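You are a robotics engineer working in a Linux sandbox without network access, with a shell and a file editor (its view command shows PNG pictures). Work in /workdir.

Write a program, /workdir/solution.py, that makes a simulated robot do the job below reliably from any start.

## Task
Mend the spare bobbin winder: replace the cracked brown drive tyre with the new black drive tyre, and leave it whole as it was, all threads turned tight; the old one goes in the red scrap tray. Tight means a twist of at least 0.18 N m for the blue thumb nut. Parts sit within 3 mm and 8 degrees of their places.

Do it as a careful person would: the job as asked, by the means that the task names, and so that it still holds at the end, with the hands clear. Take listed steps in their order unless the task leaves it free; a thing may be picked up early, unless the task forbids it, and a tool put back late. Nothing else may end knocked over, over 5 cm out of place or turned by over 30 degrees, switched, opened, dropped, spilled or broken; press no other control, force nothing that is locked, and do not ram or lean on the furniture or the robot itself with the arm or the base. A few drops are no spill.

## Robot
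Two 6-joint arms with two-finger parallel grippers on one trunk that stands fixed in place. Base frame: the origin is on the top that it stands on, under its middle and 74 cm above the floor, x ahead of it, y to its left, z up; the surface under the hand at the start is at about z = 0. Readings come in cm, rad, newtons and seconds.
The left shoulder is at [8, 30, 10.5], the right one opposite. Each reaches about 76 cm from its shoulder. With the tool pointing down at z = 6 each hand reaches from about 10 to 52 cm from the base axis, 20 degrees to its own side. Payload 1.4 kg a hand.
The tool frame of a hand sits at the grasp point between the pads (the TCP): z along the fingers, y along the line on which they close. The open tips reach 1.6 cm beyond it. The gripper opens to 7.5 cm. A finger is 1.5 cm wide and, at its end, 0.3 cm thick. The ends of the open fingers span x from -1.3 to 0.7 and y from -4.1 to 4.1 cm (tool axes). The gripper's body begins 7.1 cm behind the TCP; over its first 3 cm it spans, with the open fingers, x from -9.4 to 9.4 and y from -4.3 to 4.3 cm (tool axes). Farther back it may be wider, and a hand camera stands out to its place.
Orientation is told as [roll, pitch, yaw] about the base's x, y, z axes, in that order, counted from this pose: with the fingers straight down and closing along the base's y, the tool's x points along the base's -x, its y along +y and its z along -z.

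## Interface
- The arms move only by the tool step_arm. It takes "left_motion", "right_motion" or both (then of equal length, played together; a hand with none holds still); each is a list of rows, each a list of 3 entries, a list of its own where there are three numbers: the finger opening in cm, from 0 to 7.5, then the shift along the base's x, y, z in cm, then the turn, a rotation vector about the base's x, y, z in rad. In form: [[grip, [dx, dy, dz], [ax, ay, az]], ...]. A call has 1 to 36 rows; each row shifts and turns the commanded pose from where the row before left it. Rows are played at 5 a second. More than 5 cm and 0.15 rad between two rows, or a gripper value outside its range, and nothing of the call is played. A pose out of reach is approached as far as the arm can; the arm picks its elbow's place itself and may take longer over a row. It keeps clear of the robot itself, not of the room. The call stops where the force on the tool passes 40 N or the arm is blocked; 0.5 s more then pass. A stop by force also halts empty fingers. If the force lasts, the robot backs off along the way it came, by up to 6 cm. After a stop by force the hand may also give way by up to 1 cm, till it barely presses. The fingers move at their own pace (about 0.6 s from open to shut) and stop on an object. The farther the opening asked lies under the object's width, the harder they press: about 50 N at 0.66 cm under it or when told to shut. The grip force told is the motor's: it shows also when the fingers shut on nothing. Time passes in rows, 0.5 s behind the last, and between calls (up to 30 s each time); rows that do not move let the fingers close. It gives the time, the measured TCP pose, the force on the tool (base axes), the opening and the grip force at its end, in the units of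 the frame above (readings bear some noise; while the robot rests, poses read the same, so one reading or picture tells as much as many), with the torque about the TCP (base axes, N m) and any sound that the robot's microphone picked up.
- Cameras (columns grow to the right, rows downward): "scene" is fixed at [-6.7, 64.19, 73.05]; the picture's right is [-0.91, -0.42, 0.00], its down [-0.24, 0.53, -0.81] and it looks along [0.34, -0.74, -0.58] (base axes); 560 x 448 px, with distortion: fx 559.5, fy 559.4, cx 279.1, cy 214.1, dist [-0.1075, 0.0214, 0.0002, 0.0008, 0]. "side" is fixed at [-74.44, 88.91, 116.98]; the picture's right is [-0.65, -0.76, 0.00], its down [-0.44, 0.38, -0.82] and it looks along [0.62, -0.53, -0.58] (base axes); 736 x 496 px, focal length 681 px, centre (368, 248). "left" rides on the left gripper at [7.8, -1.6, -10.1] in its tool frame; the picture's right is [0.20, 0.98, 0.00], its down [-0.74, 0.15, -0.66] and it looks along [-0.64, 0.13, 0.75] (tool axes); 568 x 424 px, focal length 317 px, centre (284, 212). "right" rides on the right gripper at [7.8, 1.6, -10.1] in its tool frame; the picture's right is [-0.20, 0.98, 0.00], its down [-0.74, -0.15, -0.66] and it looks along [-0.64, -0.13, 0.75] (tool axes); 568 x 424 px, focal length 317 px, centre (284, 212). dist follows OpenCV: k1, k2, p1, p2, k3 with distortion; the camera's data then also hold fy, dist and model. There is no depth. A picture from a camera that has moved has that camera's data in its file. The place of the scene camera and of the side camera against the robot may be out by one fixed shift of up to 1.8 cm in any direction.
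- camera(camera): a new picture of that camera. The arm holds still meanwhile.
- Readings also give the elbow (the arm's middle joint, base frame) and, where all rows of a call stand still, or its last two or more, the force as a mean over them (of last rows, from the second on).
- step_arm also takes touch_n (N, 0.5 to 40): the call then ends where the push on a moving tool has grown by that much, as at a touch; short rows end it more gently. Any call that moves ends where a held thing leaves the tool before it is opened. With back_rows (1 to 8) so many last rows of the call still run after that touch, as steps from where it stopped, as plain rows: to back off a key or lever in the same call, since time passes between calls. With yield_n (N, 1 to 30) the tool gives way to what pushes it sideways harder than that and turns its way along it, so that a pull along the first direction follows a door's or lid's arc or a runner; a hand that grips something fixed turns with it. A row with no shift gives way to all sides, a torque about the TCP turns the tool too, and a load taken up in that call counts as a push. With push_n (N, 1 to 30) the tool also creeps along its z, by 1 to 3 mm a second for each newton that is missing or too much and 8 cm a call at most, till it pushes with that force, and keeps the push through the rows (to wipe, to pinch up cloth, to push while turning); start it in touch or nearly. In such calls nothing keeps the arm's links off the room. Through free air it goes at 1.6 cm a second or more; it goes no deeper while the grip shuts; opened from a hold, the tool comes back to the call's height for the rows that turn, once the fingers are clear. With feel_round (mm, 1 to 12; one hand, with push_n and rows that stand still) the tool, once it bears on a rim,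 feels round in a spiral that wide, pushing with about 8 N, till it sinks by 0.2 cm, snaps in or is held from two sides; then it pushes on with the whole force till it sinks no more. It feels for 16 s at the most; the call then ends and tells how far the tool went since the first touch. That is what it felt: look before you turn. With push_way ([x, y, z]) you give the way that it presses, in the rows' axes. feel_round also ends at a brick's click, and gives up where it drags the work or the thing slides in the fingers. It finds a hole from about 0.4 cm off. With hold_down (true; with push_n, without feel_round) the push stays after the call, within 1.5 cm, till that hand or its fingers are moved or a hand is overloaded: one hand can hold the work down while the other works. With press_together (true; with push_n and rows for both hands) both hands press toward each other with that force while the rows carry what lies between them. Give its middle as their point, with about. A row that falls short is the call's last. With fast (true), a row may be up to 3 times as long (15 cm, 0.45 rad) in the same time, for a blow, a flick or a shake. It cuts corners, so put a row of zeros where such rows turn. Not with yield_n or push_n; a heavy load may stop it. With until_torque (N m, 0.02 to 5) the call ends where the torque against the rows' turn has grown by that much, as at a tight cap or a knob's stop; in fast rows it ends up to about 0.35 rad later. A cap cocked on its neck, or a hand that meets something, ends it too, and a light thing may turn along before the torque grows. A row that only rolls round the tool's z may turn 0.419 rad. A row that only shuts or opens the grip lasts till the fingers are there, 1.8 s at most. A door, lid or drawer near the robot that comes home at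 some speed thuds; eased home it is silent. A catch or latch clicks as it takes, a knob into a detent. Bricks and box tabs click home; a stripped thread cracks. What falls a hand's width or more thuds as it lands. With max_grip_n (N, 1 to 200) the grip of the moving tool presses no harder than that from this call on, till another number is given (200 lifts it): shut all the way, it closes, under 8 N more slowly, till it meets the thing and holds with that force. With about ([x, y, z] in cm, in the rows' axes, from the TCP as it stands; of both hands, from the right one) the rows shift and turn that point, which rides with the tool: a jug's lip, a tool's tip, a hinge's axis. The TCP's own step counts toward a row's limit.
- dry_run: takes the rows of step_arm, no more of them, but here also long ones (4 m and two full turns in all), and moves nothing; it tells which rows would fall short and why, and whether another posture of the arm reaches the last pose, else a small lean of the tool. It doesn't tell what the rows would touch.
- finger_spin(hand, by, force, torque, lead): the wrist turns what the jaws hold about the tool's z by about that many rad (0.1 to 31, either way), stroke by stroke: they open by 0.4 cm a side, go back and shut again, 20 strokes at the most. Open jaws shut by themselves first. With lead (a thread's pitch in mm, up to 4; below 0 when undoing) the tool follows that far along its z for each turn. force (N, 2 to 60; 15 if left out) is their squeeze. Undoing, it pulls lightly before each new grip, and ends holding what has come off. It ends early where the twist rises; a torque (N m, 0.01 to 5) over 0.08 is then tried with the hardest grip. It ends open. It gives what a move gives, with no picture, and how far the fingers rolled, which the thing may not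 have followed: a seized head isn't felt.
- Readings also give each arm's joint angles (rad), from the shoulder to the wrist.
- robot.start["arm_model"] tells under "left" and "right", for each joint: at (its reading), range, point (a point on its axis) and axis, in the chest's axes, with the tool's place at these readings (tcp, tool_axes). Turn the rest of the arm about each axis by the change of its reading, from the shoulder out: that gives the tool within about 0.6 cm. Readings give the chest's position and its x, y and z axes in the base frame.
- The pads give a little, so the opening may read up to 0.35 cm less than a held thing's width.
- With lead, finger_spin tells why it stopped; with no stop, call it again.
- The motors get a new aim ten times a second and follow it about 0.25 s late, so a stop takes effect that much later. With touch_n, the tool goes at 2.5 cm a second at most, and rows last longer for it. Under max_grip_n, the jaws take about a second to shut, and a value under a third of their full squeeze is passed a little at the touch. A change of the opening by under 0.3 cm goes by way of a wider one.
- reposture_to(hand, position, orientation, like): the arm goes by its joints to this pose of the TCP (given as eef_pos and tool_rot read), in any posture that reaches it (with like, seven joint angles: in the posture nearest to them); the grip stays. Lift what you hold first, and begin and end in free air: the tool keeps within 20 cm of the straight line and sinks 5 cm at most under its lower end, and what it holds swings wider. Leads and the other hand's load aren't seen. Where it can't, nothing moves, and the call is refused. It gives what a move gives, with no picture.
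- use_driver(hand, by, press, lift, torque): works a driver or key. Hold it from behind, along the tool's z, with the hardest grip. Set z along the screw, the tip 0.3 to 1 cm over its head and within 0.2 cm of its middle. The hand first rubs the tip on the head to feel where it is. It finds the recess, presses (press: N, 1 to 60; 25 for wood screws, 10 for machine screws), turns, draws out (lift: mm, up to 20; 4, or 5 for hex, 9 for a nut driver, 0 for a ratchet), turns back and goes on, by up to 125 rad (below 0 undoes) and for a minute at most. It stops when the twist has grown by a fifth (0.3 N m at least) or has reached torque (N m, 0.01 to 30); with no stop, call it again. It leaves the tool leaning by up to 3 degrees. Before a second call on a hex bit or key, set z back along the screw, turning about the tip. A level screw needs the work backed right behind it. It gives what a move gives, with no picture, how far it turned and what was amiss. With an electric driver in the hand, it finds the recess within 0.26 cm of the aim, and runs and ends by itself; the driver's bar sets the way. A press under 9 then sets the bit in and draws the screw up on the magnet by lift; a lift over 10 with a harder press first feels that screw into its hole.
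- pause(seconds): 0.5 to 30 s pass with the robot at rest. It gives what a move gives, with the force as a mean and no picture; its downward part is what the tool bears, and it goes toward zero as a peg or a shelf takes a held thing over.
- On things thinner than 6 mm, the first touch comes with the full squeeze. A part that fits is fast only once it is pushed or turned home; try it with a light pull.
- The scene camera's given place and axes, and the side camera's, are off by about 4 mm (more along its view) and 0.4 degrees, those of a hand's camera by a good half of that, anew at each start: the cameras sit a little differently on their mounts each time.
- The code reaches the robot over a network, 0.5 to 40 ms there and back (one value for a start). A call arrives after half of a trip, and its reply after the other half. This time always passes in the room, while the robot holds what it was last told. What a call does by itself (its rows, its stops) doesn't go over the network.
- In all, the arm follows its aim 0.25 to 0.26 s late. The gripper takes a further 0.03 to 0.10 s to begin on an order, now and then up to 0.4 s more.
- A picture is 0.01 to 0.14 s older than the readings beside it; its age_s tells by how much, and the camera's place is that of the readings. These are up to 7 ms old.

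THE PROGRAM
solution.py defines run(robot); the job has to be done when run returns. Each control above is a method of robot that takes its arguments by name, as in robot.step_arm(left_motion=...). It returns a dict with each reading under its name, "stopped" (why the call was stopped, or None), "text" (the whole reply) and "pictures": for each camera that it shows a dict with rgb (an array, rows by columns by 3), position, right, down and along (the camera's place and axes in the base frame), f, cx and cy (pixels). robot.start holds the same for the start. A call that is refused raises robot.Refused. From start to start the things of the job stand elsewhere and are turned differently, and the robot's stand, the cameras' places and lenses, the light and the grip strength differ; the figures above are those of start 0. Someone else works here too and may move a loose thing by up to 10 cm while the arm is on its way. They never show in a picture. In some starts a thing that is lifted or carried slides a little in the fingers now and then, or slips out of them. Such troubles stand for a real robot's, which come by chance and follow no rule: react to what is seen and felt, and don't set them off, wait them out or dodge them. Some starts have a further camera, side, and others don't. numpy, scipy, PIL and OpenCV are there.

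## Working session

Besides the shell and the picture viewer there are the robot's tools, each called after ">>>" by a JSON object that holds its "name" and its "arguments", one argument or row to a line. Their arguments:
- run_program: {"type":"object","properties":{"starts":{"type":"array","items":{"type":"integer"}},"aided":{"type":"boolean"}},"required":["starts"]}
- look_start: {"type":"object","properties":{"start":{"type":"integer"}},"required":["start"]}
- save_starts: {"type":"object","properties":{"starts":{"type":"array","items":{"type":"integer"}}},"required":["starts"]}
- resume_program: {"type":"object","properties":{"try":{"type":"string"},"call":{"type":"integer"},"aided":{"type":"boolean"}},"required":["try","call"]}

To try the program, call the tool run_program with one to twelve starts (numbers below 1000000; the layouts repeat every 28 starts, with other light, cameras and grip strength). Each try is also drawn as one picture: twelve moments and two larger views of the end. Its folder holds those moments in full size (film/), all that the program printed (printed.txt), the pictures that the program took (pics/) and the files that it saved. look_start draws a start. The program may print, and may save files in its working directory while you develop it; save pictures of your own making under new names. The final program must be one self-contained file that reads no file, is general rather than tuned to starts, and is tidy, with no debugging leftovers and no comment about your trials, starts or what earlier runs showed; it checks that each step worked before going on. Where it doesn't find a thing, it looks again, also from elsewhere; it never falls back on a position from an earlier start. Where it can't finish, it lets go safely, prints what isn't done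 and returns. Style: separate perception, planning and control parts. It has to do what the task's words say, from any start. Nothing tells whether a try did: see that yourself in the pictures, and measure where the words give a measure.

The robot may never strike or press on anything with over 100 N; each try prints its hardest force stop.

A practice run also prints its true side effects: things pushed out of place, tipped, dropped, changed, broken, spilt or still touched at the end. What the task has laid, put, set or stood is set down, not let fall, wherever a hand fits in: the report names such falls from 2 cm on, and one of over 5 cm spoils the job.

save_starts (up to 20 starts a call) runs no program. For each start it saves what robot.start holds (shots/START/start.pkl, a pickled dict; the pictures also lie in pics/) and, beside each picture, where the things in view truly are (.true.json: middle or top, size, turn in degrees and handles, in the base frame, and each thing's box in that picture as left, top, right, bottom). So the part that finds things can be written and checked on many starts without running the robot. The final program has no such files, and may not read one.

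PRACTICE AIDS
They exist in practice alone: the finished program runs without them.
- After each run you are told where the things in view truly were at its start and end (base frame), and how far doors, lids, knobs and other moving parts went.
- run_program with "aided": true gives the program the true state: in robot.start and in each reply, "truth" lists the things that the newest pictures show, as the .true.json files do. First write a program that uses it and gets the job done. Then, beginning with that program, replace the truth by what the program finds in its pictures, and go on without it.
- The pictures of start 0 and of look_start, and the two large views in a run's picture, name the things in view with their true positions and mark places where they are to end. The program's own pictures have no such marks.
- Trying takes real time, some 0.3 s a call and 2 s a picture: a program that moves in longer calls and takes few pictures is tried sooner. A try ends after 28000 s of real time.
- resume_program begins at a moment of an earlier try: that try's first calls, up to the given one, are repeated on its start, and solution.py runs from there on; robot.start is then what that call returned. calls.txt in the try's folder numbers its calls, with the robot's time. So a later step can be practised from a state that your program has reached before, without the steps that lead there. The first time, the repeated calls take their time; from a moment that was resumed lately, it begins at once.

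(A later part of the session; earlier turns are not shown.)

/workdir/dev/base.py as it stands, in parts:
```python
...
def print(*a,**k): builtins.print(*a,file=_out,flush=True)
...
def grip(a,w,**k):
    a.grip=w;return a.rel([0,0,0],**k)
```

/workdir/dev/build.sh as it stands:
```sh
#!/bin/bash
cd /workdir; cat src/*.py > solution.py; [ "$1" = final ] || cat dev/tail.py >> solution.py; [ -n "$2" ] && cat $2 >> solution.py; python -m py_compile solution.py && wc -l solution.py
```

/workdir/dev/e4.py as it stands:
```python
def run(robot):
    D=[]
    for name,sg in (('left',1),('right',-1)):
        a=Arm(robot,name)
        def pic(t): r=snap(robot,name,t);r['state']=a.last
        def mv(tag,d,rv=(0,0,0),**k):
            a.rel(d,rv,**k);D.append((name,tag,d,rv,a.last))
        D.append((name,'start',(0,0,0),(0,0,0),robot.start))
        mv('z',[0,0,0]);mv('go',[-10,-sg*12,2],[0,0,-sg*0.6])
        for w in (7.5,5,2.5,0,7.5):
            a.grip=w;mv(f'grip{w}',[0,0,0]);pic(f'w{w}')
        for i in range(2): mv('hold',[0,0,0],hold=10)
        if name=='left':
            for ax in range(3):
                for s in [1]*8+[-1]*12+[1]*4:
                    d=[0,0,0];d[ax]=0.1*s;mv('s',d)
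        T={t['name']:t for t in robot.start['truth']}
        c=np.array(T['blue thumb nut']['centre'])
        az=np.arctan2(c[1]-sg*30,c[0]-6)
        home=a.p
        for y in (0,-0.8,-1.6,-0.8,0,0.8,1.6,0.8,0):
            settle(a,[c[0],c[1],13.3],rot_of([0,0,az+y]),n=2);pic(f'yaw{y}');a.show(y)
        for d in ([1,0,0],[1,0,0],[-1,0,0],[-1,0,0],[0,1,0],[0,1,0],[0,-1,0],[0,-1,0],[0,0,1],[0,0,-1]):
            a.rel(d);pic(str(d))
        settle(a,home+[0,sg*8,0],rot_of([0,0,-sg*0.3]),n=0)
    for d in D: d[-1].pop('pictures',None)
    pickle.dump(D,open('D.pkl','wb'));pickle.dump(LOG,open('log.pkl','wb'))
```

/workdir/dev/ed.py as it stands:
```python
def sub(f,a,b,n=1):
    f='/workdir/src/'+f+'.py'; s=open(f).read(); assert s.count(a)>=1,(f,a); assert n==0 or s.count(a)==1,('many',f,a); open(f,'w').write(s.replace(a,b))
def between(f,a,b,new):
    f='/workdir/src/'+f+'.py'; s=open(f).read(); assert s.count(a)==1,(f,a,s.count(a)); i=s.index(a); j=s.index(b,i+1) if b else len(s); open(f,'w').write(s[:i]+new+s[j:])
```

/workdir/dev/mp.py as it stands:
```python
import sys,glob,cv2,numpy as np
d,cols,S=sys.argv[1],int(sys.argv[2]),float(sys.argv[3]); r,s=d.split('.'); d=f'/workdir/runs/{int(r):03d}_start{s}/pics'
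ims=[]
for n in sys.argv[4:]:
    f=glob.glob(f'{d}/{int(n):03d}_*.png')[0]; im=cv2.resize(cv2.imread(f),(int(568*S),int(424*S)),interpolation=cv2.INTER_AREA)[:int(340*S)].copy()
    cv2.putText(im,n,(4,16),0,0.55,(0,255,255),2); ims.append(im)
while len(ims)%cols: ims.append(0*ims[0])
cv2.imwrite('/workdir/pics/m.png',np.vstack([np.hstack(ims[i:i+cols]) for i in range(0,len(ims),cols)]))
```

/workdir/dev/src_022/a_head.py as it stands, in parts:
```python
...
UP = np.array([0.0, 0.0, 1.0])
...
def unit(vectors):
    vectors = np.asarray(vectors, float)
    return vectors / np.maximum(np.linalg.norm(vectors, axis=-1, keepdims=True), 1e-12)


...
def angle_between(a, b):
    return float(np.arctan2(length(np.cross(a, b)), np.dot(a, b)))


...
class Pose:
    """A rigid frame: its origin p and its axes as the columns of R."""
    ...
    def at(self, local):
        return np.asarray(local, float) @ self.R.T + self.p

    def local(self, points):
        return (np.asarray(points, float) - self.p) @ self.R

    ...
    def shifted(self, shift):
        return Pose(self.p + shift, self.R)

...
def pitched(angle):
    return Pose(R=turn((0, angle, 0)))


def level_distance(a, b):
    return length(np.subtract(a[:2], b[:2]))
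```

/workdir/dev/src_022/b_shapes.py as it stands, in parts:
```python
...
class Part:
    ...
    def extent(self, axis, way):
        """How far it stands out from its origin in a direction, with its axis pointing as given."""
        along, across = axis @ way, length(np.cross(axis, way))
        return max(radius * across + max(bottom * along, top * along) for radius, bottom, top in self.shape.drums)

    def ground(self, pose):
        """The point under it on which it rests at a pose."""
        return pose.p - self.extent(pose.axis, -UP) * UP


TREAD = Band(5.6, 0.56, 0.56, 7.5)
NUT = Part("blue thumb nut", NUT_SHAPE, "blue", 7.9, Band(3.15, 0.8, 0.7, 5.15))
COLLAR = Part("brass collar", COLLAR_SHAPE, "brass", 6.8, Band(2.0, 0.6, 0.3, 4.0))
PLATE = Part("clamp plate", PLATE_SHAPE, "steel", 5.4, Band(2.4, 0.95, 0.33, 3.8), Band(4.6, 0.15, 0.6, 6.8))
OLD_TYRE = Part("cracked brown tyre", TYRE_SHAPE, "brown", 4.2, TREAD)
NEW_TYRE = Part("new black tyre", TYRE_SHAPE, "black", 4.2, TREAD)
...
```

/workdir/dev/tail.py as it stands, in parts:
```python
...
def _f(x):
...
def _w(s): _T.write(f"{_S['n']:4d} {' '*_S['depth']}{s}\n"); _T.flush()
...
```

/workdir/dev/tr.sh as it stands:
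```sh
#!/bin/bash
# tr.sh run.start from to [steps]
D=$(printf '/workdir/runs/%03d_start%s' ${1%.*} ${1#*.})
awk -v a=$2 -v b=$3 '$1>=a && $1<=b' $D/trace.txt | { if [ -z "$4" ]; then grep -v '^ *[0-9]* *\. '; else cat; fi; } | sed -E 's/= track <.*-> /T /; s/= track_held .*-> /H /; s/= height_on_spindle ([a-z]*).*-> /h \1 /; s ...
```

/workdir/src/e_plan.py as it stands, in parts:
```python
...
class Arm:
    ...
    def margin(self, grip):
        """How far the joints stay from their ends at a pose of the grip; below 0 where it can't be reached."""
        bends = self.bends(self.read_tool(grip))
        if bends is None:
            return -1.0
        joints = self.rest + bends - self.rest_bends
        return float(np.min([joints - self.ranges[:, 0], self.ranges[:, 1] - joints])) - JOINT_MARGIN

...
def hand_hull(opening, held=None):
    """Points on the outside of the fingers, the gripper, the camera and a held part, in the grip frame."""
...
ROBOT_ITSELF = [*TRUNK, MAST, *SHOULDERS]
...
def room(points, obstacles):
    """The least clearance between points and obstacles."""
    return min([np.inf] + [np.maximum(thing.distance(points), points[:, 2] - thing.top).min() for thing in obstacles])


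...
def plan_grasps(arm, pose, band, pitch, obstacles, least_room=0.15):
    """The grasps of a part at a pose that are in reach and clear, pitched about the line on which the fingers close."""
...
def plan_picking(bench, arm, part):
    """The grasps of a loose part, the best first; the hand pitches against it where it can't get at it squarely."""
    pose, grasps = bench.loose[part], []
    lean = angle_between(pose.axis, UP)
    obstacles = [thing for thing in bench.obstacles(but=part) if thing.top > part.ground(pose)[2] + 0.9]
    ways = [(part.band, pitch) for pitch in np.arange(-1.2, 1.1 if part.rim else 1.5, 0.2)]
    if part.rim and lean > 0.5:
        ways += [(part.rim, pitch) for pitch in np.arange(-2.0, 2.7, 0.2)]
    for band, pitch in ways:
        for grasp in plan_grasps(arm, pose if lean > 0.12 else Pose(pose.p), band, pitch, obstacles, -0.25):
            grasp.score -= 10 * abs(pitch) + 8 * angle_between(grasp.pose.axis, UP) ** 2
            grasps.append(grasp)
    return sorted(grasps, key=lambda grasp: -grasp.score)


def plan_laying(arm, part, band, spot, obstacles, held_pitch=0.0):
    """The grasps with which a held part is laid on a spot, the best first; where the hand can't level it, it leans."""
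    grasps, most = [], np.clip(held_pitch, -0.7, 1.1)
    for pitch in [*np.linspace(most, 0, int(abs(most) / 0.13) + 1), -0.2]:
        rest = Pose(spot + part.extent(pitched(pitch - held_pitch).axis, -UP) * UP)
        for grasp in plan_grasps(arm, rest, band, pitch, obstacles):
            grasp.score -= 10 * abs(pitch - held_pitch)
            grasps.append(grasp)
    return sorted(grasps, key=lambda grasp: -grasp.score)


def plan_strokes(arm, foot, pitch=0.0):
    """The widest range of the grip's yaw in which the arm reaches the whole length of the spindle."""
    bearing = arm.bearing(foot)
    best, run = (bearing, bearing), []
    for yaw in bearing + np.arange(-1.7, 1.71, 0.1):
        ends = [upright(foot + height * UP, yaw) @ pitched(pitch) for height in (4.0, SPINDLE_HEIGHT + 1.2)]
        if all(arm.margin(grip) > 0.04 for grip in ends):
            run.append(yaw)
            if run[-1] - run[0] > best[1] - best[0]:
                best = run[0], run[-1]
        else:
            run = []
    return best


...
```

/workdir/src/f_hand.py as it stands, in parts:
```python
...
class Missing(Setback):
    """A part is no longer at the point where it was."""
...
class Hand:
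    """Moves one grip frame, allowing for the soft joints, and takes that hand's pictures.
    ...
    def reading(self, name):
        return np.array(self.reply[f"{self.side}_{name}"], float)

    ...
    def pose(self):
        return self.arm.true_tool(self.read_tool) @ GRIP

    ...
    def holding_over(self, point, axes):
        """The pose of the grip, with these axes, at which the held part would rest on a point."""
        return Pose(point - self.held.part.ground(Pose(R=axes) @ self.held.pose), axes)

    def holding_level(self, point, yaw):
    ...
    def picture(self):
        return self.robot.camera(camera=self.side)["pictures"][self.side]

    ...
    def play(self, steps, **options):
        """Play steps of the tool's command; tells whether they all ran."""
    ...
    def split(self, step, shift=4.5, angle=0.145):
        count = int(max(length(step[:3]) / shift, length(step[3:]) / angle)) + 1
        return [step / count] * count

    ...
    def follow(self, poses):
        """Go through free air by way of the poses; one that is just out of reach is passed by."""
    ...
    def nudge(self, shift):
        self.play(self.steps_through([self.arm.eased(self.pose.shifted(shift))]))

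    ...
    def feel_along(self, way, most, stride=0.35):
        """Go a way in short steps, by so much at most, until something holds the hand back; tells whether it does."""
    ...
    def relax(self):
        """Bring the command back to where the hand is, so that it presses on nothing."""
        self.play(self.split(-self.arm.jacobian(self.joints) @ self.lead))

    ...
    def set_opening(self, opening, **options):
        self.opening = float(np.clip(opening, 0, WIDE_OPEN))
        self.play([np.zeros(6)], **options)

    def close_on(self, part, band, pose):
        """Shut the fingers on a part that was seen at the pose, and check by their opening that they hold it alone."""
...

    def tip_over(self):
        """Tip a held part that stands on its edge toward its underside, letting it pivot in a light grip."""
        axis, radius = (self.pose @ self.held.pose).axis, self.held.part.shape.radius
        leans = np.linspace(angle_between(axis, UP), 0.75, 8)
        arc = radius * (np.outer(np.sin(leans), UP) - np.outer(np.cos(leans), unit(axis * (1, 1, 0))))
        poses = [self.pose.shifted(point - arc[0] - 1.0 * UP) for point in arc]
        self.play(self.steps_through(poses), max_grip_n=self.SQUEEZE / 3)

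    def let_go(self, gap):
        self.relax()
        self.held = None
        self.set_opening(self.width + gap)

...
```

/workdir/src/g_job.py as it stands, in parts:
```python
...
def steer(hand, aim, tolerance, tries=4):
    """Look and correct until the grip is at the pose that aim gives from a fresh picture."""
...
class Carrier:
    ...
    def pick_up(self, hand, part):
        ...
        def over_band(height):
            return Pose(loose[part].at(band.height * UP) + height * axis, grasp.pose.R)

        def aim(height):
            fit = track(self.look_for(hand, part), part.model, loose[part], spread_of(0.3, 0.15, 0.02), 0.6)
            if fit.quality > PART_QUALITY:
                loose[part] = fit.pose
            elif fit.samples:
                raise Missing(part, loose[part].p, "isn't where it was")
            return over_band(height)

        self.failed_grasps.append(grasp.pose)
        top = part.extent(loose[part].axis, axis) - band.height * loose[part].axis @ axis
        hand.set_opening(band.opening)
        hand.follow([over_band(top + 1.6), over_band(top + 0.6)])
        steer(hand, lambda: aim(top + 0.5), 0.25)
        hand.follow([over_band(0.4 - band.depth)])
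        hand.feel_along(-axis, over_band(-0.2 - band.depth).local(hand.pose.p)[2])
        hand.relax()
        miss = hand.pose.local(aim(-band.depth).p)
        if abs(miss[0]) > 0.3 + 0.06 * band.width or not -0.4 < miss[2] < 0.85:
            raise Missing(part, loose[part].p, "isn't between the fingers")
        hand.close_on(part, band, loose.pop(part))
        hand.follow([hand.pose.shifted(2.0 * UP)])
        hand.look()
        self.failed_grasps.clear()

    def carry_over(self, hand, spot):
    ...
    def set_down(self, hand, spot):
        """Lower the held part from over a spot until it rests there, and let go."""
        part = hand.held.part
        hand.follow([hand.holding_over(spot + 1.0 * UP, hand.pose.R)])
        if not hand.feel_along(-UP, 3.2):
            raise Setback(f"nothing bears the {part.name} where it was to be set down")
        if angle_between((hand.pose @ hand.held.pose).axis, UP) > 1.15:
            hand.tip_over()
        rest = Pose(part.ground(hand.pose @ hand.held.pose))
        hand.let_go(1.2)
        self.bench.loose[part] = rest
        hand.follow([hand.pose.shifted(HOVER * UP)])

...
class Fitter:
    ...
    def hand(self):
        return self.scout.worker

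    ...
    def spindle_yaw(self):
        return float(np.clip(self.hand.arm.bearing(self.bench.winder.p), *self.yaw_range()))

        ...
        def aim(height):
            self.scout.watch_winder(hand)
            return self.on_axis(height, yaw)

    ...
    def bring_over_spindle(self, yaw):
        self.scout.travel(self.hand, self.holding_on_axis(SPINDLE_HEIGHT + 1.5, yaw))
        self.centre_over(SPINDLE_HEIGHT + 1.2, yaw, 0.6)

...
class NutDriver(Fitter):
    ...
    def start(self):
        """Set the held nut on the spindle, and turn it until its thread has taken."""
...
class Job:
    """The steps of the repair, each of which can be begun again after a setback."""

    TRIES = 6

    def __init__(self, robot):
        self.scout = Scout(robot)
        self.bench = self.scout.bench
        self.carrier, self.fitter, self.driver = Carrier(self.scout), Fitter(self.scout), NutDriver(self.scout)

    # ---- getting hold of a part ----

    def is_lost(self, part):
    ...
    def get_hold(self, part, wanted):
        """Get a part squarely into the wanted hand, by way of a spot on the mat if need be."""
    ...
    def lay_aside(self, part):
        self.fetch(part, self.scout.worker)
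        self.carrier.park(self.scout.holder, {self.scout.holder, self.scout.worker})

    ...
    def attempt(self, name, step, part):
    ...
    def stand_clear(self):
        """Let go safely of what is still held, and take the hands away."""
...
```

```bash
cd /workdir; for f in 19.5 19.7 20.14 22.14 22.25; do D=$(printf 'runs/%03d_start%s' ${f%.*} ${f#*.}); for n in $(grep "> tip_over" $D/trace.txt | awk '{print $1}'); do echo -n "== $f $n: "; W=170 dev/tr.sh $f $((n-12)) $((n+5)) s | grep -o "^ *[0-9]* TRUE.* pl\[[^ ]*" | sed -E 's/^ *([0-9]+) TRUE.* pl\[.*,(.*)\]y.*t/\1:z\2t/' | tr '\n' ' '; echo; done; done | cut -c1-220
```

```text
== 19.5 240: 229:z5.1t180 230:z6.2t179 232:z6.3t179 233:z7.5t97 235:z5.0t97 236:z4.5t97 237:z4.1t97 238:z3.9t97 239:z3.9t97 240:z3.9t97 241:z4.7t92 242:z4.8t92 243:z1.9t180 
== 19.5 366: 357:z1.9t180 358:z3.5t180 360:z3.6t180 361:z6.6t106 362:z6.9t98 364:z5.0t98 366:z5.0t97 367:z5.6t94 369:z1.9t180 
== 19.5 481: 469:z1.9t180 470:z3.6t179 472:z3.6t179 473:z6.6t113 475:z4.3t113 476:z3.9t113 477:z3.6t113 478:z3.3t113 479:z3.2t114 480:z3.0t119 481:z3.0t122 482:z2.8t127 483:z2.8t127 484:z1.9t180 
== 19.5 519: 508:z1.9t180 509:z3.2t179 511:z3.3t179 512:z6.2t117 514:z4.2t116 515:z3.8t116 516:z3.5t116 517:z3.1t117 518:z3.0t119 519:z2.9t123 520:z2.8t127 522:z1.9t180 
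== 19.5 549: 541:z3.3t180 543:z3.4t180 544:z7.1t93 546:z4.6t93 547:z3.9t93 548:z3.9t93 550:z3.9t91 552:z1.9t180 
== 19.5 587: 576:z1.9t180 577:z3.0t179 580:z7.2t93 582:z4.9t93 583:z4.2t93 584:z3.9t93 585:z3.6t93 588:z3.5t91 590:z1.9t180 
== 19.5 622: 614:z1.9t180 615:z3.2t179 617:z3.3t179 618:z7.2t93 620:z4.7t93 621:z4.0t93 622:z3.9t93 623:z4.0t90 625:z1.9t180 
== 19.5 656: 648:z3.3t179 651:z7.2t93 653:z5.0t93 654:z4.2t93 655:z4.0t93 656:z3.9t93 657:z3.9t91 659:z1.9t180 
== 19.5 689: 680:z1.9t180 681:z3.1t179 683:z3.3t179 684:z7.3t94 686:z4.8t94 687:z3.8t93 688:z3.6t93 690:z3.8t90 691:z3.8t90 692:z1.9t180 
== 19.5 725: 715:z3.2t179 717:z3.3t179 718:z7.1t94 720:z5.0t94 721:z4.6t94 722:z4.1t94 723:z3.9t94 725:z4.0t93 726:z3.8t92 727:z3.9t92 728:z1.9t180 
== 19.5 760: 752:z3.4t179 754:z3.5t179 755:z7.2t93 757:z4.6t93 758:z3.8t93 760:z3.8t93 761:z3.7t91 763:z1.9t180 
== 19.5 795: 786:z2.9t179 788:z3.0t179 789:z7.2t93 791:z4.6t93 792:z3.9t93 793:z3.6t93 795:z3.6t93 796:z3.5t91 797:z3.5t91 798:z1.9t180 
== 19.5 825: 815:z1.9t180 816:z3.2t179 819:z6.7t116 821:z4.3t116 822:z3.6t117 823:z3.3t117 824:z3.1t117 825:z3.0t119 826:z2.9t122 828:z1.9t180 
== 19.5 856: 845:z1.9t179 846:z3.2t179 848:z3.3t179 849:z7.2t94 851:z5.0t94 852:z4.5t94 853:z4.2t94 854:z3.8t94 856:z3.8t94 857:z3.5t92 859:z1.9t179 860:z1.9t180 
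== 19.7 261: 252:z3.1t179 254:z3.2t179 255:z6.1t116 257:z4.3t116 258:z3.7t116 259:z3.4t116 260:z3.1t116 262:z3.1t114 264:z1.9t180 
== 20.14 504: 493:z1.9t180 494:z3.3t179 496:z3.4t179 497:z6.6t95 499:z4.4t96 500:z4.0t95 501:z3.7t95 502:z3.5t95 504:z3.5t95 505:z3.5t88 507:z1.9t180 
== 20.14 539: 530:z1.9t180 531:z3.2t179 533:z3.3t179 534:z6.9t94 536:z3.9t94 537:z3.5t96 538:z3.5t96 539:z3.4t99 540:z3.5t90 541:z3.5t90 542:z1.9t180 
== 20.14 575: 565:z1.9t180 566:z3.5t179 569:z6.6t98 571:z4.4t98 572:z3.8t98 573:z3.5t98 574:z3.4t98 575:z3.4t99 576:z3.5t87 578:z1.9t180 
== 20.14 614: 602:z1.9t180 603:z3.2t178 605:z3.2t179 606:z6.9t100 608:z4.9t100 609:z4.5t100 610:z4.2t100 611:z3.8t100 612:z3.5t100 613:z3.4t100 614:z3.4t99 615:z3.5t89 616:z3.5t89 617:z1.9t180 
== 20.14 650: 641:z1.9t179 642:z2.8t179 644:z2.9t179 645:z6.9t96 647:z4.1t96 648:z3.4t98 649:z3.4t99 650:z3.4t102 651:z3.3t104 652:z3.3t103 653:z1.9t180 
== 20.14 684: 674:z1.9t180 675:z3.3t179 677:z3.4t179 678:z6.7t95 680:z4.3t95 681:z3.7t95 682:z3.4t95 683:z3.4t94 684:z3.4t95 685:z3.5t84 686:z3.5t84 687:z1.9t180 
== 20.14 718: 710:z3.4t179 712:z3.4t179 713:z6.7t95 715:z4.3t95 716:z3.4t95 717:z3.5t94 718:z3.4t95 719:z3.6t80 720:z3.6t79 721:z1.9t180 
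== 20.14 754: 744:z3.0t179 746:z3.1t179 747:z6.8t95 749:z4.5t95 750:z4.2t95 751:z3.8t95 752:z3.5t95 753:z3.4t95 754:z3.4t94 755:z3.6t73 757:z1.9t0 
== 22.14 225: 215:z1.9t180 216:z3.6t180 218:z3.7t179 220:z6.0t92 222:z3.7t92 223:z3.5t92 224:z3.5t94 225:z3.4t98 226:z4.3t97 227:z4.3t97 228:z1.9t180 
== 22.14 523: 514:z3.0t179 515:z3.1t179 516:z3.2t179 517:z6.7t96 519:z4.3t96 520:z3.7t96 521:z3.5t96 522:z3.5t96 523:z3.5t95 524:z3.6t65 526:z1.9t0 
== 22.25 414: 403:z1.9t180 404:z3.0t179 406:z3.1t179 407:z7.0t95 409:z4.8t95 410:z4.2t95 411:z3.9t95 412:z3.5t95 413:z3.4t95 414:z3.4t94 415:z3.4t89 417:z2.4t153 
```

```bash
cd /workdir; cat > dev/x_tip.py <<'EOF'


def _mk(robot,side):
    import pickle
    s0=pickle.load(open('/workdir/shots/12/start.pkl','rb')) if 'arm_model' not in robot.start else robot.start
    st=dict(robot.start); st.setdefault('arm_model',s0['arm_model']); robot.start=st
    return Hand(robot,side)
def _run(robot):
    print([k for k in robot.start if not k.startswith(('left_','right_'))], list(robot.start['pictures']))
    h=_mk(robot,'left'); h.opening=0.0; h.friction=np.array(FR)
    def tr(): 
        h.picture(); print(_S['truth'].get('pl'), np.round(h.pose.p,2), np.round(h.reading('contact_force')), h.width, h.reading('grip_force'))
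    tr(); print(_f(h.pose))
    h.nudge(-2.3*UP); h.feel_along(-UP,3.2); tr()
    way=unit(h.pose.R[:,0]*(1,1,0))
    h.play([np.zeros(6)],max_grip_n=GRIPN); tr()
    for i in range(6):
        h.play([np.r_[0.2*way,0,0,0]]*3,push_n=PUSH,push_way=[0,0,-1]); tr()
    h.let_go(1.2); tr()
FR=[.01,.012,.012,.01,.01,.01]; GRIPN=3; PUSH=2
EOF
grep -h "friction" runs/025_start208/trace.txt | head -2; dev/build.sh dev dev/x_tip.py
```

```text
2248 solution.py
```

>>> {"name": "resume_program", "arguments": {
  "try": "024_start208",
  "call": 390,
  "aided": true
}}

```text
start 208: the program ran to its end; ended at 545 s after 24 calls; force stops 0; side effects: none; picture: runs/026_start208/film.png
truly, at the start (base frame, cm): spare winder body middle [28.8, 3.4, 5.6], turned -74.0 degrees; black drive tyre middle [19.1, -13.3, 1.8], turned -60.0 degrees; clamp plate middle [28.1, 5.5, 7.3], turned -74.0 degrees; brass collar middle [28.1, 5.5, 8.5], turned -74.0 degrees; blue thumb nut middle [28.1, 5.5, 9.9], turned -74.0 degrees; cracked brown drive tyre middle [28.1, 5.5, 6.0], turned -74.0 degrees; scrap tray top [39.8, -16.3, 1.6], turned -84.0 degrees; red cone spring middle [42.2, 30.0, 2.9], turned -90.0 degrees; green cone spring middle [36.0, 30.0, 2.9], turned -90.0 degrees; tension knob middle [42.2, 23.6, 2.2], turned -90.0 degrees; tension knob middle [36.0, 23.6, 2.2], turned -90.0 degrees; black release collar middle [42.2, 36.4, 2.4], turned -90.0 degrees; black release collar middle [36.0, 36.4, 2.4], turned -90.0 degrees; yellow cone spring middle [48.4, 30.0, 2.9], turned -90.0 degrees; tension knob middle [48.4, 23.6, 2.2], turned -90.0 degrees; black release collar middle [48.4, 36.4, 2.4], turned -90.0 degrees
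truly, at the end (base frame, cm): spare winder body middle [28.7, 3.4, 5.6], turned -73.0 degrees; black drive tyre middle [28.1, 5.5, 6.0], turned -31.0 degrees; clamp plate middle [17.2, 2.9, 1.9], turned 53.0 degrees; brass collar middle [39.4, 3.3, 1.8], turned -86.0 degrees; blue thumb nut middle [41.0, 8.9, 2.0], turned -180.0 degrees; cracked brown drive tyre middle [39.7, -16.5, 2.2], turned 7.0 degrees; scrap tray top [39.8, -16.3, 1.6], turned -84.0 degrees; red scrap tray middle [39.8, -16.3, 2.3], turned -84.0 degrees; winder repair kit board middle [32.2, -6.0, 0.6], turned -84.0 degrees; tension knob middle [36.0, 23.6, 2.2], turned -90.0 degrees; tension unit base middle [27.2, 29.4, 4.5], turned -90.0 degrees; bobbin winder leaflet middle [62.0, -7.3, 13.3], turned -92.0 degrees; tension knob middle [42.2, 23.6, 2.2], turned -90.0 degrees; green cone spring middle [36.0, 30.0, 2.9], turned -90.0 degrees; red cone spring middle [42.2, 30.0, 2.9], turned -90.0 degrees; tension knob middle [48.4, 23.6, 2.2], turned -90.0 degrees
['stopped', 'text', 'clock', 'chest position', 'chest axes', 'taken', 'truth', 'pictures', 'arm_model'] ['left']
([21.1, 3.6, 6.2], 116.0, 105) [21.1   3.01  6.18] [ 1.  3. -1.] 4.44 26.8
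<21.10,3.01,6.18 y-3.02 a-0.728,-0.078>
([21.3, 3.5, 3.2], 121.0, 110) [21.28  2.73  3.1 ] [-0. -0.  3.] 4.42 26.0
([21.4, 3.5, 3.2], 122.0, 111) [21.39  2.77  3.11] [0. 0. 1.] 4.47 6.0
([21.3, 3.4, 3.2], 119.0, 109) [21.18  2.71  3.1 ] [2. 2. 1.] 4.47 5.5
([20.9, 3.3, 3.3], 107.0, 99) [20.67  2.65  3.09] [1. 0. 1.] 4.44 4.0
([20.3, 3.3, 3.4], 97.0, 89) [20.09  2.61  3.  ] [1. 2. 2.] 4.44 3.5
([19.8, 3.2, 3.5], 87.0, 79) [19.58  2.53  2.95] [1. 0. 2.] 4.42 4.3
([19.4, 3.2, 3.5], 81.0, 72) [19.18  2.53  2.87] [2. 2. 3.] 4.44 4.7
([19.3, 3.2, 3.5], 78.0, 69) [19.06  2.52  2.83] [1. 1. 2.] 4.44 4.0
([17.2, 2.9, 1.9], 53.0, 0) [18.74  2.59  2.45] [ 1.  1. -0.] 5.63 0.0
calls 24 clock 545 real 889
```

```bash
cd /workdir; W=220 dev/tr.sh 26.208 8 24 s | grep -v TRUE | cut -c1-230; python dev/mp.py 26.208 3 0.75 $(ls runs/026_start208/pics | grep png | grep -v ^000 | cut -d_ -f1 | tail -9); python - <<'EOF'
s=open('/workdir/dev/x_tip.py').read()
s=s.replace('''    h.play([np.zeros(6)],max_grip_n=GRIPN); tr()
    for i in range(6):
        h.play([np.r_[0.2*way,0,0,0]]*3,push_n=PUSH,push_way=[0,0,-1]); tr()
''','''    for i in range(2):
        h.play([np.r_[0.2*way,0,0,0]]*(16 if i==0 else 6),push_n=PUSH,push_way=[0,0,-1],max_grip_n=GRIPN); tr()
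''').replace("GRIPN=3","GRIPN=2")
open('/workdir/dev/x_tip.py','w').write(s)
EOF
dev/build.sh dev dev/x_tip.py
```

```text
 8 . L 1r g.0 d[.00,.00,.00] r[.00,.00,.00] {'max_grip_n': 3} -> [20.42,2.65,4.53] [-.01,.63,-3.04] F[0, 0, 1] T[.01,.00,.02] w4.47/6 
 10 . L 3r g.0 d[-.60,-.06,.00] r[.00,.00,.00] {'push_n': 2, 'push_way': [0, 0, -1]} -> [20.19,2.59,4.50] [-.01,.64,-3.04] F[2, 2, 1] T[.06,.03,-.01] w4.47/6 
 12 . L 3r g.0 d[-.60,-.06,.00] r[.00,.00,.00] {'push_n': 2, 'push_way': [0, 0, -1]} -> [19.67,2.54,4.49] [-.00,.65,-3.04] F[1, 0, 1] T[.00,-.06,-.02] w4.44/4 
 14 . L 3r g.0 d[-.60,-.06,.00] r[.00,.00,.00] {'push_n': 2, 'push_way': [0, 0, -1]} -> [19.08,2.50,4.39] [-.00,.65,-3.04] F[1, 2, 2] T[.00,-.05,-.03] w4.44/4 
 16 . L 3r g.0 d[-.60,-.06,.00] r[.00,.00,.00] {'push_n': 2, 'push_way': [0, 0, -1]} -> [18.57,2.42,4.34] [-.01,.66,-3.04] F[1, 0, 2] T[.01,-.05,-.01] w4.42/4 
 18 . L 3r g.0 d[-.60,-.06,.00] r[.00,.00,.00] {'push_n': 2, 'push_way': [0, 0, -1]} -> [18.17,2.42,4.26] [-.01,.66,-3.04] F[2, 2, 3] T[.01,-.04,-.04] w4.44/5 left hand out of reach, approached as far as the arm can: row
 20 . L 3r g.0 d[-.60,-.06,.00] r[.00,.00,.00] {'push_n': 2, 'push_way': [0, 0, -1]} -> [18.05,2.41,4.22] [-.01,.66,-3.04] F[1, 1, 2] T[-.02,-.07,-.01] w4.44/4 left hand out of reach, approached as far as the arm can: ro
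 22 . L 1r g.0 d[.00,.00,.00] r[.00,.00,.00] -> [18.05,2.41,4.22] [-.01,.66,-3.04] F[1, 2, 1] T[.00,-.07,-.02] w4.44/4 
 23 . L 1r g5.6 d[.00,.00,.00] r[.00,.00,.00] -> [17.76,2.47,3.86] [-.01,.63,-3.05] F[1, 1, 0] T[.00,.00,-.01] w5.63/0 
2247 solution.py
```

View /workdir/pics/m.png

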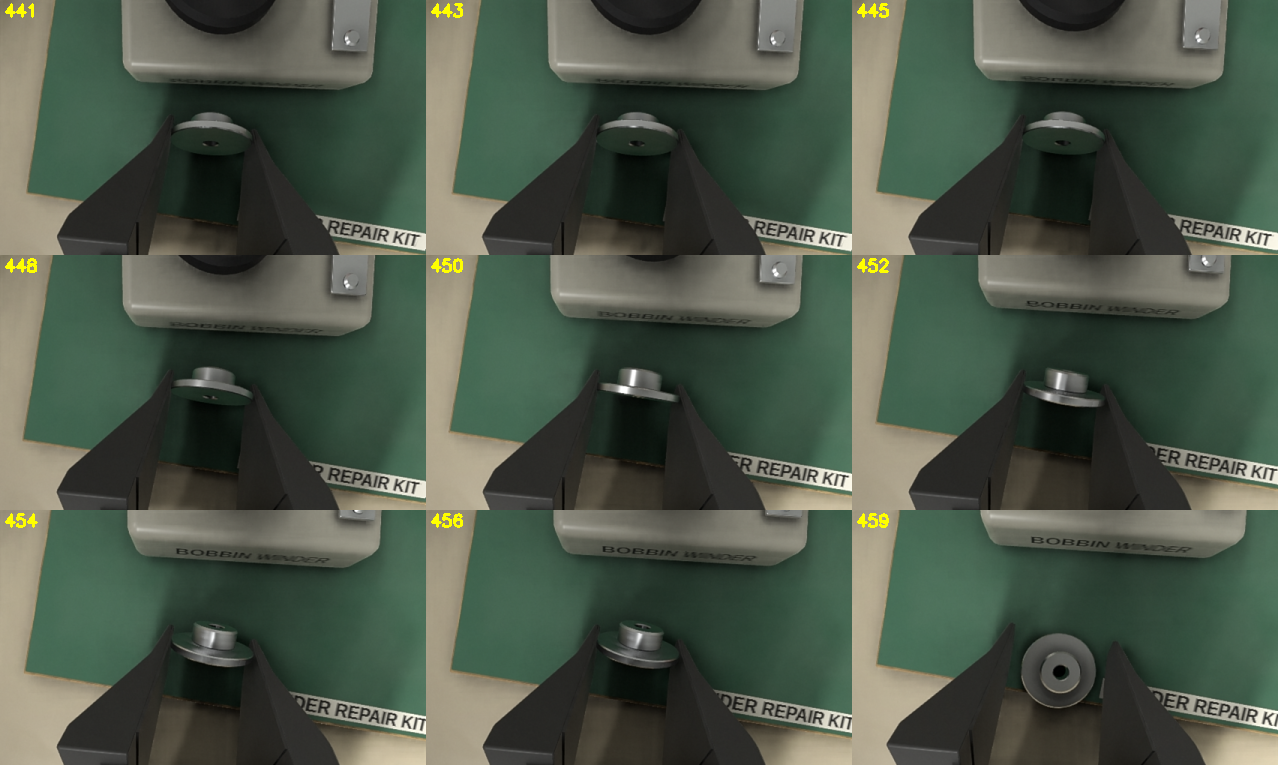

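>>> {"name": "resume_program", "arguments": {
  "try": "024_start208",
  "call": 390,
  "aided": true
}}

```text
start 208: the program ran to its end; ended at 542 s after 14 calls; force stops 0; side effects: none; picture: runs/027_start208/film.png
truly, at the start (base frame, cm): spare winder body middle [28.8, 3.4, 5.6], turned -74.0 degrees; black drive tyre middle [19.1, -13.3, 1.8], turned -60.0 degrees; clamp plate middle [28.1, 5.5, 7.3], turned -74.0 degrees; brass collar middle [28.1, 5.5, 8.5], turned -74.0 degrees; blue thumb nut middle [28.1, 5.5, 9.9], turned -74.0 degrees; cracked brown drive tyre middle [28.1, 5.5, 6.0], turned -74.0 degrees; scrap tray top [39.8, -16.3, 1.6], turned -84.0 degrees; red cone spring middle [42.2, 30.0, 2.9], turned -90.0 degrees; green cone spring middle [36.0, 30.0, 2.9], turned -90.0 degrees; tension knob middle [42.2, 23.6, 2.2], turned -90.0 degrees; tension knob middle [36.0, 23.6, 2.2], turned -90.0 degrees; black release collar middle [42.2, 36.4, 2.4], turned -90.0 degrees; black release collar middle [36.0, 36.4, 2.4], turned -90.0 degrees; yellow cone spring middle [48.4, 30.0, 2.9], turned -90.0 degrees; tension knob middle [48.4, 23.6, 2.2], turned -90.0 degrees; black release collar middle [48.4, 36.4, 2.4], turned -90.0 degrees
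truly, at the end (base frame, cm): spare winder body middle [28.7, 3.4, 5.6], turned -73.0 degrees; black drive tyre middle [28.1, 5.5, 6.0], turned -31.0 degrees; clamp plate middle [17.1, 2.9, 1.9], turned 53.0 degrees; brass collar middle [39.4, 3.3, 1.8], turned -86.0 degrees; blue thumb nut middle [41.0, 8.9, 2.0], turned -180.0 degrees; cracked brown drive tyre middle [39.7, -16.5, 2.2], turned 7.0 degrees; scrap tray top [39.8, -16.3, 1.6], turned -84.0 degrees; red scrap tray middle [39.8, -16.3, 2.3], turned -84.0 degrees; winder repair kit board middle [32.2, -6.0, 0.6], turned -84.0 degrees; tension knob middle [36.0, 23.6, 2.2], turned -90.0 degrees; tension unit base middle [27.2, 29.4, 4.5], turned -90.0 degrees; bobbin winder leaflet middle [62.0, -7.3, 13.3], turned -92.0 degrees; tension knob middle [42.2, 23.6, 2.2], turned -90.0 degrees; green cone spring middle [36.0, 30.0, 2.9], turned -90.0 degrees; red cone spring middle [42.2, 30.0, 2.9], turned -90.0 degrees; tension knob middle [48.4, 23.6, 2.2], turned -90.0 degrees
['stopped', 'text', 'clock', 'chest position', 'chest axes', 'taken', 'truth', 'pictures', 'arm_model'] ['left']
([21.1, 3.6, 6.2], 116.0, 105) [21.1   2.99  6.16] [ 0.  3. -1.] 4.44 26.6
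<21.10,2.99,6.16 y-3.02 a-0.728,-0.078>
([21.4, 3.5, 3.2], 122.0, 111) [21.37  2.81  3.11] [-1. -0.  2.] 4.42 25.2
([19.3, 3.2, 3.5], 77.0, 67) [19.05  2.56  2.85] [1. 1. 1.] 4.44 4.6
([19.3, 3.2, 3.5], 77.0, 67) [19.04  2.57  2.85] [2. 1. 2.] 4.42 4.1
([17.1, 2.9, 1.9], 53.0, 0) [18.75  2.6   2.54] [-0.  0. -0.] 5.63 0.0
calls 14 clock 542 real 24
```

```bash
cd /workdir; cat > /tmp/e.py <<'EOF'
exec(open('/workdir/dev/ed.py').read())
sub('b_shapes','''        return pose.p - self.extent(pose.axis, -UP) * UP
''','''        return pose.p - self.extent(pose.axis, -UP) * UP

    def toppling(self, axis):
        """Where it has to be tipped, if it stands on its edge, to fall on its underside; zero if it needs no tipping."""
        return -self.shape.radius * unit(axis * (1, 1, 0)) * (angle_between(axis, UP) > 1.15)
''')
between('e_plan','def plan_laying(','def plan_strokes(','''def plan_laying(arm, part, band, spot, obstacles, held_pitch=0.0):
    """The grasps with which a held part is laid on a spot, the best first; where the hand can't level it, it leans."""
    def is_free(grip):
        return arm.margin(grip) > 0 and room(grip.at(hand_hull(band.opening)), obstacles + ROBOT_ITSELF) > 0.5

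    grasps, most = [], np.clip(held_pitch, -0.7, 1.1)
    for pitch in [*np.linspace(most, 0, int(abs(most) / 0.13) + 1), -0.2]:
        rest = Pose(spot + part.extent(pitched(pitch - held_pitch).axis, -UP) * UP)
        for grasp in plan_grasps(arm, rest, band, pitch, obstacles):
            grasp.score -= 10 * abs(pitch - held_pitch)
            sweep = part.toppling((grasp.pose @ pitched(-held_pitch)).axis)
            if not sweep.any() or is_free(grasp.pose.shifted(-sweep)) and is_free(grasp.pose.shifted(sweep)):
                grasps.append(grasp)
    return sorted(grasps, key=lambda grasp: -grasp.score)


''')
sub('e_plan','np.arange(-2.0, 2.7, 0.2)','np.arange(-2.0, 3.1, 0.2)')
sub('f_hand','''        """The pose of the grip, with these axes, at which the held part would rest on a point."""
        return Pose(point - self.held.part.ground(Pose(R=axes) @ self.held.pose), axes)
''','''        """The pose of the grip, with these axes, at which the held part is set down so as to lie on a point."""
        part, pose = self.held.part, Pose(R=axes) @ self.held.pose
        return Pose(point - part.ground(pose) - part.toppling(pose.axis), axes)
''')
between('f_hand','    def tip_over(self):','    def let_go(','''    def tip_over(self):
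        """Tip a held part that stands on its edge toward its underside: pressed on the mat, it pivots in a light grip."""
        axis = (self.pose @ self.held.pose).axis
        sweep = 1.3 * (0.95 - axis[2]) * self.held.part.toppling(axis)
        if sweep.any():
            self.play(self.split(np.r_[sweep, 0, 0, 0], 0.2), max_grip_n=2, push_n=2, push_way=(-UP).tolist())

''')
sub('g_job','''        if angle_between((hand.pose @ hand.held.pose).axis, UP) > 1.15:
            hand.tip_over()
''','''        hand.tip_over()
''')
between('g_job','''        hand.follow([over_band(top + 1.6), over_band(top + 0.6)])
''','''        hand.close_on(part, band, loose.pop(part))''','''        hand.follow([over_band(top + 1.6), over_band(top + 0.6)])
        for _ in range(2):
            steer(hand, lambda: aim(top + 0.5), 0.25)
            hand.follow([over_band(0.4 - band.depth)])
            hand.feel_along(-axis, over_band(-0.2 - band.depth).local(hand.pose.p)[2])
            hand.relax()
            miss = hand.pose.local(aim(-band.depth).p)
            if abs(miss[0]) < 0.3 + 0.06 * band.width and -0.4 < miss[2] < 0.85:
                break
            hand.follow([hand.pose.shifted((top + 0.5 + band.depth) * axis)])
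        else:
            raise Missing(part, loose[part].p, "isn't between the fingers")
''')
sub('g_job','    TRIES = 6\n','    TRIES = 10\n')
EOF
python /tmp/e.py
cat > dev/x_loop.py <<'EOF'


# experiment: the plate is dropped again and again on its way to the spindle
_D=dict(armed=False,rng=None)
_play=Hand.play
def _dplay(self,steps,**o):
    steps=list(steps)
    if _D['armed'] and self.held and len(steps)>4:
        _D['armed']=False; k=int(_D['rng'].integers(len(steps)//3,len(steps)-1))
        _w(f"DROP {_f(self.held.part)} at row {k}/{len(steps)}")
        rows=[[0.0 if i<k else 3.2,np.round(s[:3],2).tolist(),np.round(s[3:],3).tolist()] for i,s in enumerate(steps[:k+2])][:36]
        if _D['rng'].random()<0.5:
            r=(self.pose.R[:,1]*0.1*_D['rng'].choice([-1,1]))
            for row in rows[-6:]: row[2]=np.round(r,3).tolist()
        self.robot.step_arm(**{f"{self.side}_motion":rows}); self.robot.step_arm(**{f"{self.side}_motion":[[3.8,[0,0,0],[0,0,0]]]*6})
        self.reply=self.robot.step_arm(**{f"{self.side}_motion":[[3.8,[0,0,0],[0,0,0]]]}); self.lead=np.zeros(6)
        part,self.held=self.held.part,None; self.set_opening(part.band.opening)
        raise Missing(part,self.pose.p,"slipped out of the fingers")
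    return _play(self,steps,**o)
Hand.play=_dplay
def _run(robot):
    global print
    _print=print; print=lambda *a: _w('PRINT '+' '.join(map(str,a)))
    _D['rng']=np.random.default_rng(int(np.asarray(robot.start['pictures']['scene']['rgb']).sum()))
    j=Job(robot)
    steps=[("look",j.look_round,NEW_TYRE)]+[("off",j.lay_aside,p) for p in (NUT,COLLAR,PLATE)]+[("scrap",j.scrap,OLD_TYRE),("tyre",j.fit,NEW_TYRE)]
    def hold(p): j.get_hold(p,j.scout.worker); j.fitter.bring_over_spindle(j.fitter.spindle_yaw()) if 0 else None
    out=[]
    if all(j.attempt(*s) for s in steps+[("hold",hold,PLATE)]):
        for c in range(CYCLES):
            if _time.time()-_S['t0']>BUDGET: break
            if level_distance(j.scout.worker.pose.p,j.bench.winder.p)<6:
                if not j.attempt("park",lambda p:(j.lay_aside(p),hold(p)),PLATE): break
            _D['armed']=True; n0=_S['n']; land=[]
            def cyc(p):
                if _D['armed']: j.fitter.bring_over_spindle(j.fitter.spindle_yaw())
                land.append(_S['truth'].get('pl')); hold(p)
            ok=j.attempt("cycle",cyc,PLATE); t=_S['truth'].get('pl')
            out.append(f"{n0}:z{land[0][0][2]}t{land[0][2]}/{len(land)}/{_S['n']-n0}/t{t[2]}{'' if ok else ' FAIL'}"); _w('CYCLE '+out[-1])
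            if not ok: break
        else: ok=True
        if ok: out.append(str(j.attempt("fit",j.fit,PLATE)))
    j.stand_clear(); print=_print; print(' '.join(out))
CYCLES=8; BUDGET=2700
EOF
dev/build.sh dev dev/x_loop.py; cat dev/t_flip.py | head -30; awk 'length>120 {print FILENAME":"FNR": "$0}' src/*.py
```

```text
2284 solution.py
exec(open('/workdir/dev/lib.py').read())
from types import SimpleNamespace as NS
for s in range(28):
    d,th=shot(s); arms=[Arm(d['arm_model'][k],np.array(d['chest position'])) for k in('left','right')]
    b=Bench(); b.winder=upright(np.r_[th['blue thumb nut']['centre'][:2],1.2],np.radians(th['spare winder body']['yaw'])); T=th['scrap tray']
    b.tray=upright(np.r_[T['top'][:2],1.2],np.radians(T['yaw']))
    t=th['black drive tyre']; a=np.radians(t['tilt']); ax=np.array([-np.sin(a),0,np.cos(a)]); b.stack={}
    b.loose[NEW_TYRE]=upright(np.array(t['centre'])-0.6*ax,0,ax)
    f=lambda g: ' - ' if not g else f'{g[0].score:.1f}'
    out=f"{s} "+'/'.join(f(plan_picking(b,a,NEW_TYRE)) for a in arms)
    if s in (5,22,13,2):
        v=View(d['pictures']['scene']); b.bare_mat|=from_above(v,'green',MAT_TOP)[1]
        for a in arms:
            t0=time.time(); sp=plan_parking(b,[(a,PLATE.rim,2.6)],PLATE,b.obstacles()); g=plan_laying(a,PLATE,PLATE.rim,sp,b.obstacles(),2.6)[0]
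            out+=f' {sp[:2]} lean {angle_between(g.pose.axis,UP):.2f} s{g.score:.1f} {time.time()-t0:.0f}s'
    print(out,end='; ')
src/b_shapes.py:177:         """Where it has to be tipped, if it stands on its edge, to fall on its underside; zero if it needs no tipping."""
src/f_hand.py:223:         """Tip a held part that stands on its edge toward its underside: pressed on the mat, it pivots in a light grip."""
```

```bash
cd /workdir; cat > /tmp/e.py <<'EOF'
exec(open('/workdir/dev/ed.py').read())
sub('b_shapes','''"""Where it has to be tipped, if it stands on its edge, to fall on its underside; zero if it needs no tipping."""''','''"""How it shifts in toppling from its edge on to its underside; zero unless it stands on its edge."""''')
sub('f_hand','''"""Tip a held part that stands on its edge toward its underside: pressed on the mat, it pivots in a light grip."""''','''"""Tip a held part from its edge toward its underside: pressed on the mat, it pivots in a light grip."""''')
EOF
python /tmp/e.py; dev/build.sh final; python dev/t_flip.py;  dev/build.sh dev dev/x_loop.py
```

```text
2158 solution.py
0 0.8/0.8; 1 3.0/3.4; 2 2.4/3.4 [25.2  9. ] lean 0.96 s-14.8 11s [25.2 -4.2] lean 0.82 s-14.8 10s; 3 2.9/3.0; 4 1.3/3.5; 5 3.5/3.2 [22.8 -4.2] lean 0.96 s-14.8 11s [22.8 -4.2] lean 0.96 s-14.8 14s; 6 3.7/3.7; 7 3.5/3.7; 8 3.7/3.5; 9 3.7/3.7; 10 3.7/3.7; 11 3.7/3.5; 12 3.7/3.5; 13 2.0/2.1 [43.2  7.8] lean 0.96 s-14.8 7s [38.4 -6.6] lean 0.96 s-14.8 7s; 14 -2.7/-3.3; 15 -0.3/0.2; 16 1.1/3.7; 17 -3.4/-4.0; 18 2.0/3.5; 19 3.4/3.7; 20 1.4/1.8; 21 2.0/1.8; 22 3.7/3.7 [28.8 -6.6] lean 0.96 s-14.9 9s [ 31.2 -13.8] lean 0.96 s-14.8 16s; 23 3.6/1.9; 24 3.5/2.3; 25 2.7/1.8; 26 0.0/-0.2; 27 -0.5/-0.5; 2284 solution.py
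```

```bash
cd /workdir; cat > /tmp/e.py <<'EOF'
exec(open('/workdir/dev/ed.py').read())
sub('e_plan','''room(grip.at(hand_hull(band.opening)), obstacles + ROBOT_ITSELF) > 0.5

    grasps, most = [], np.clip(held_pitch, -0.7, 1.1)
''','''room(grip.at(hull), obstacles + ROBOT_ITSELF) > 0.5

    grasps, hull, most = [], hand_hull(band.opening), np.clip(held_pitch, -0.7, 1.1)
''')
EOF
python /tmp/e.py; dev/build.sh dev dev/x_loop.py
```

```text
2284 solution.py
```

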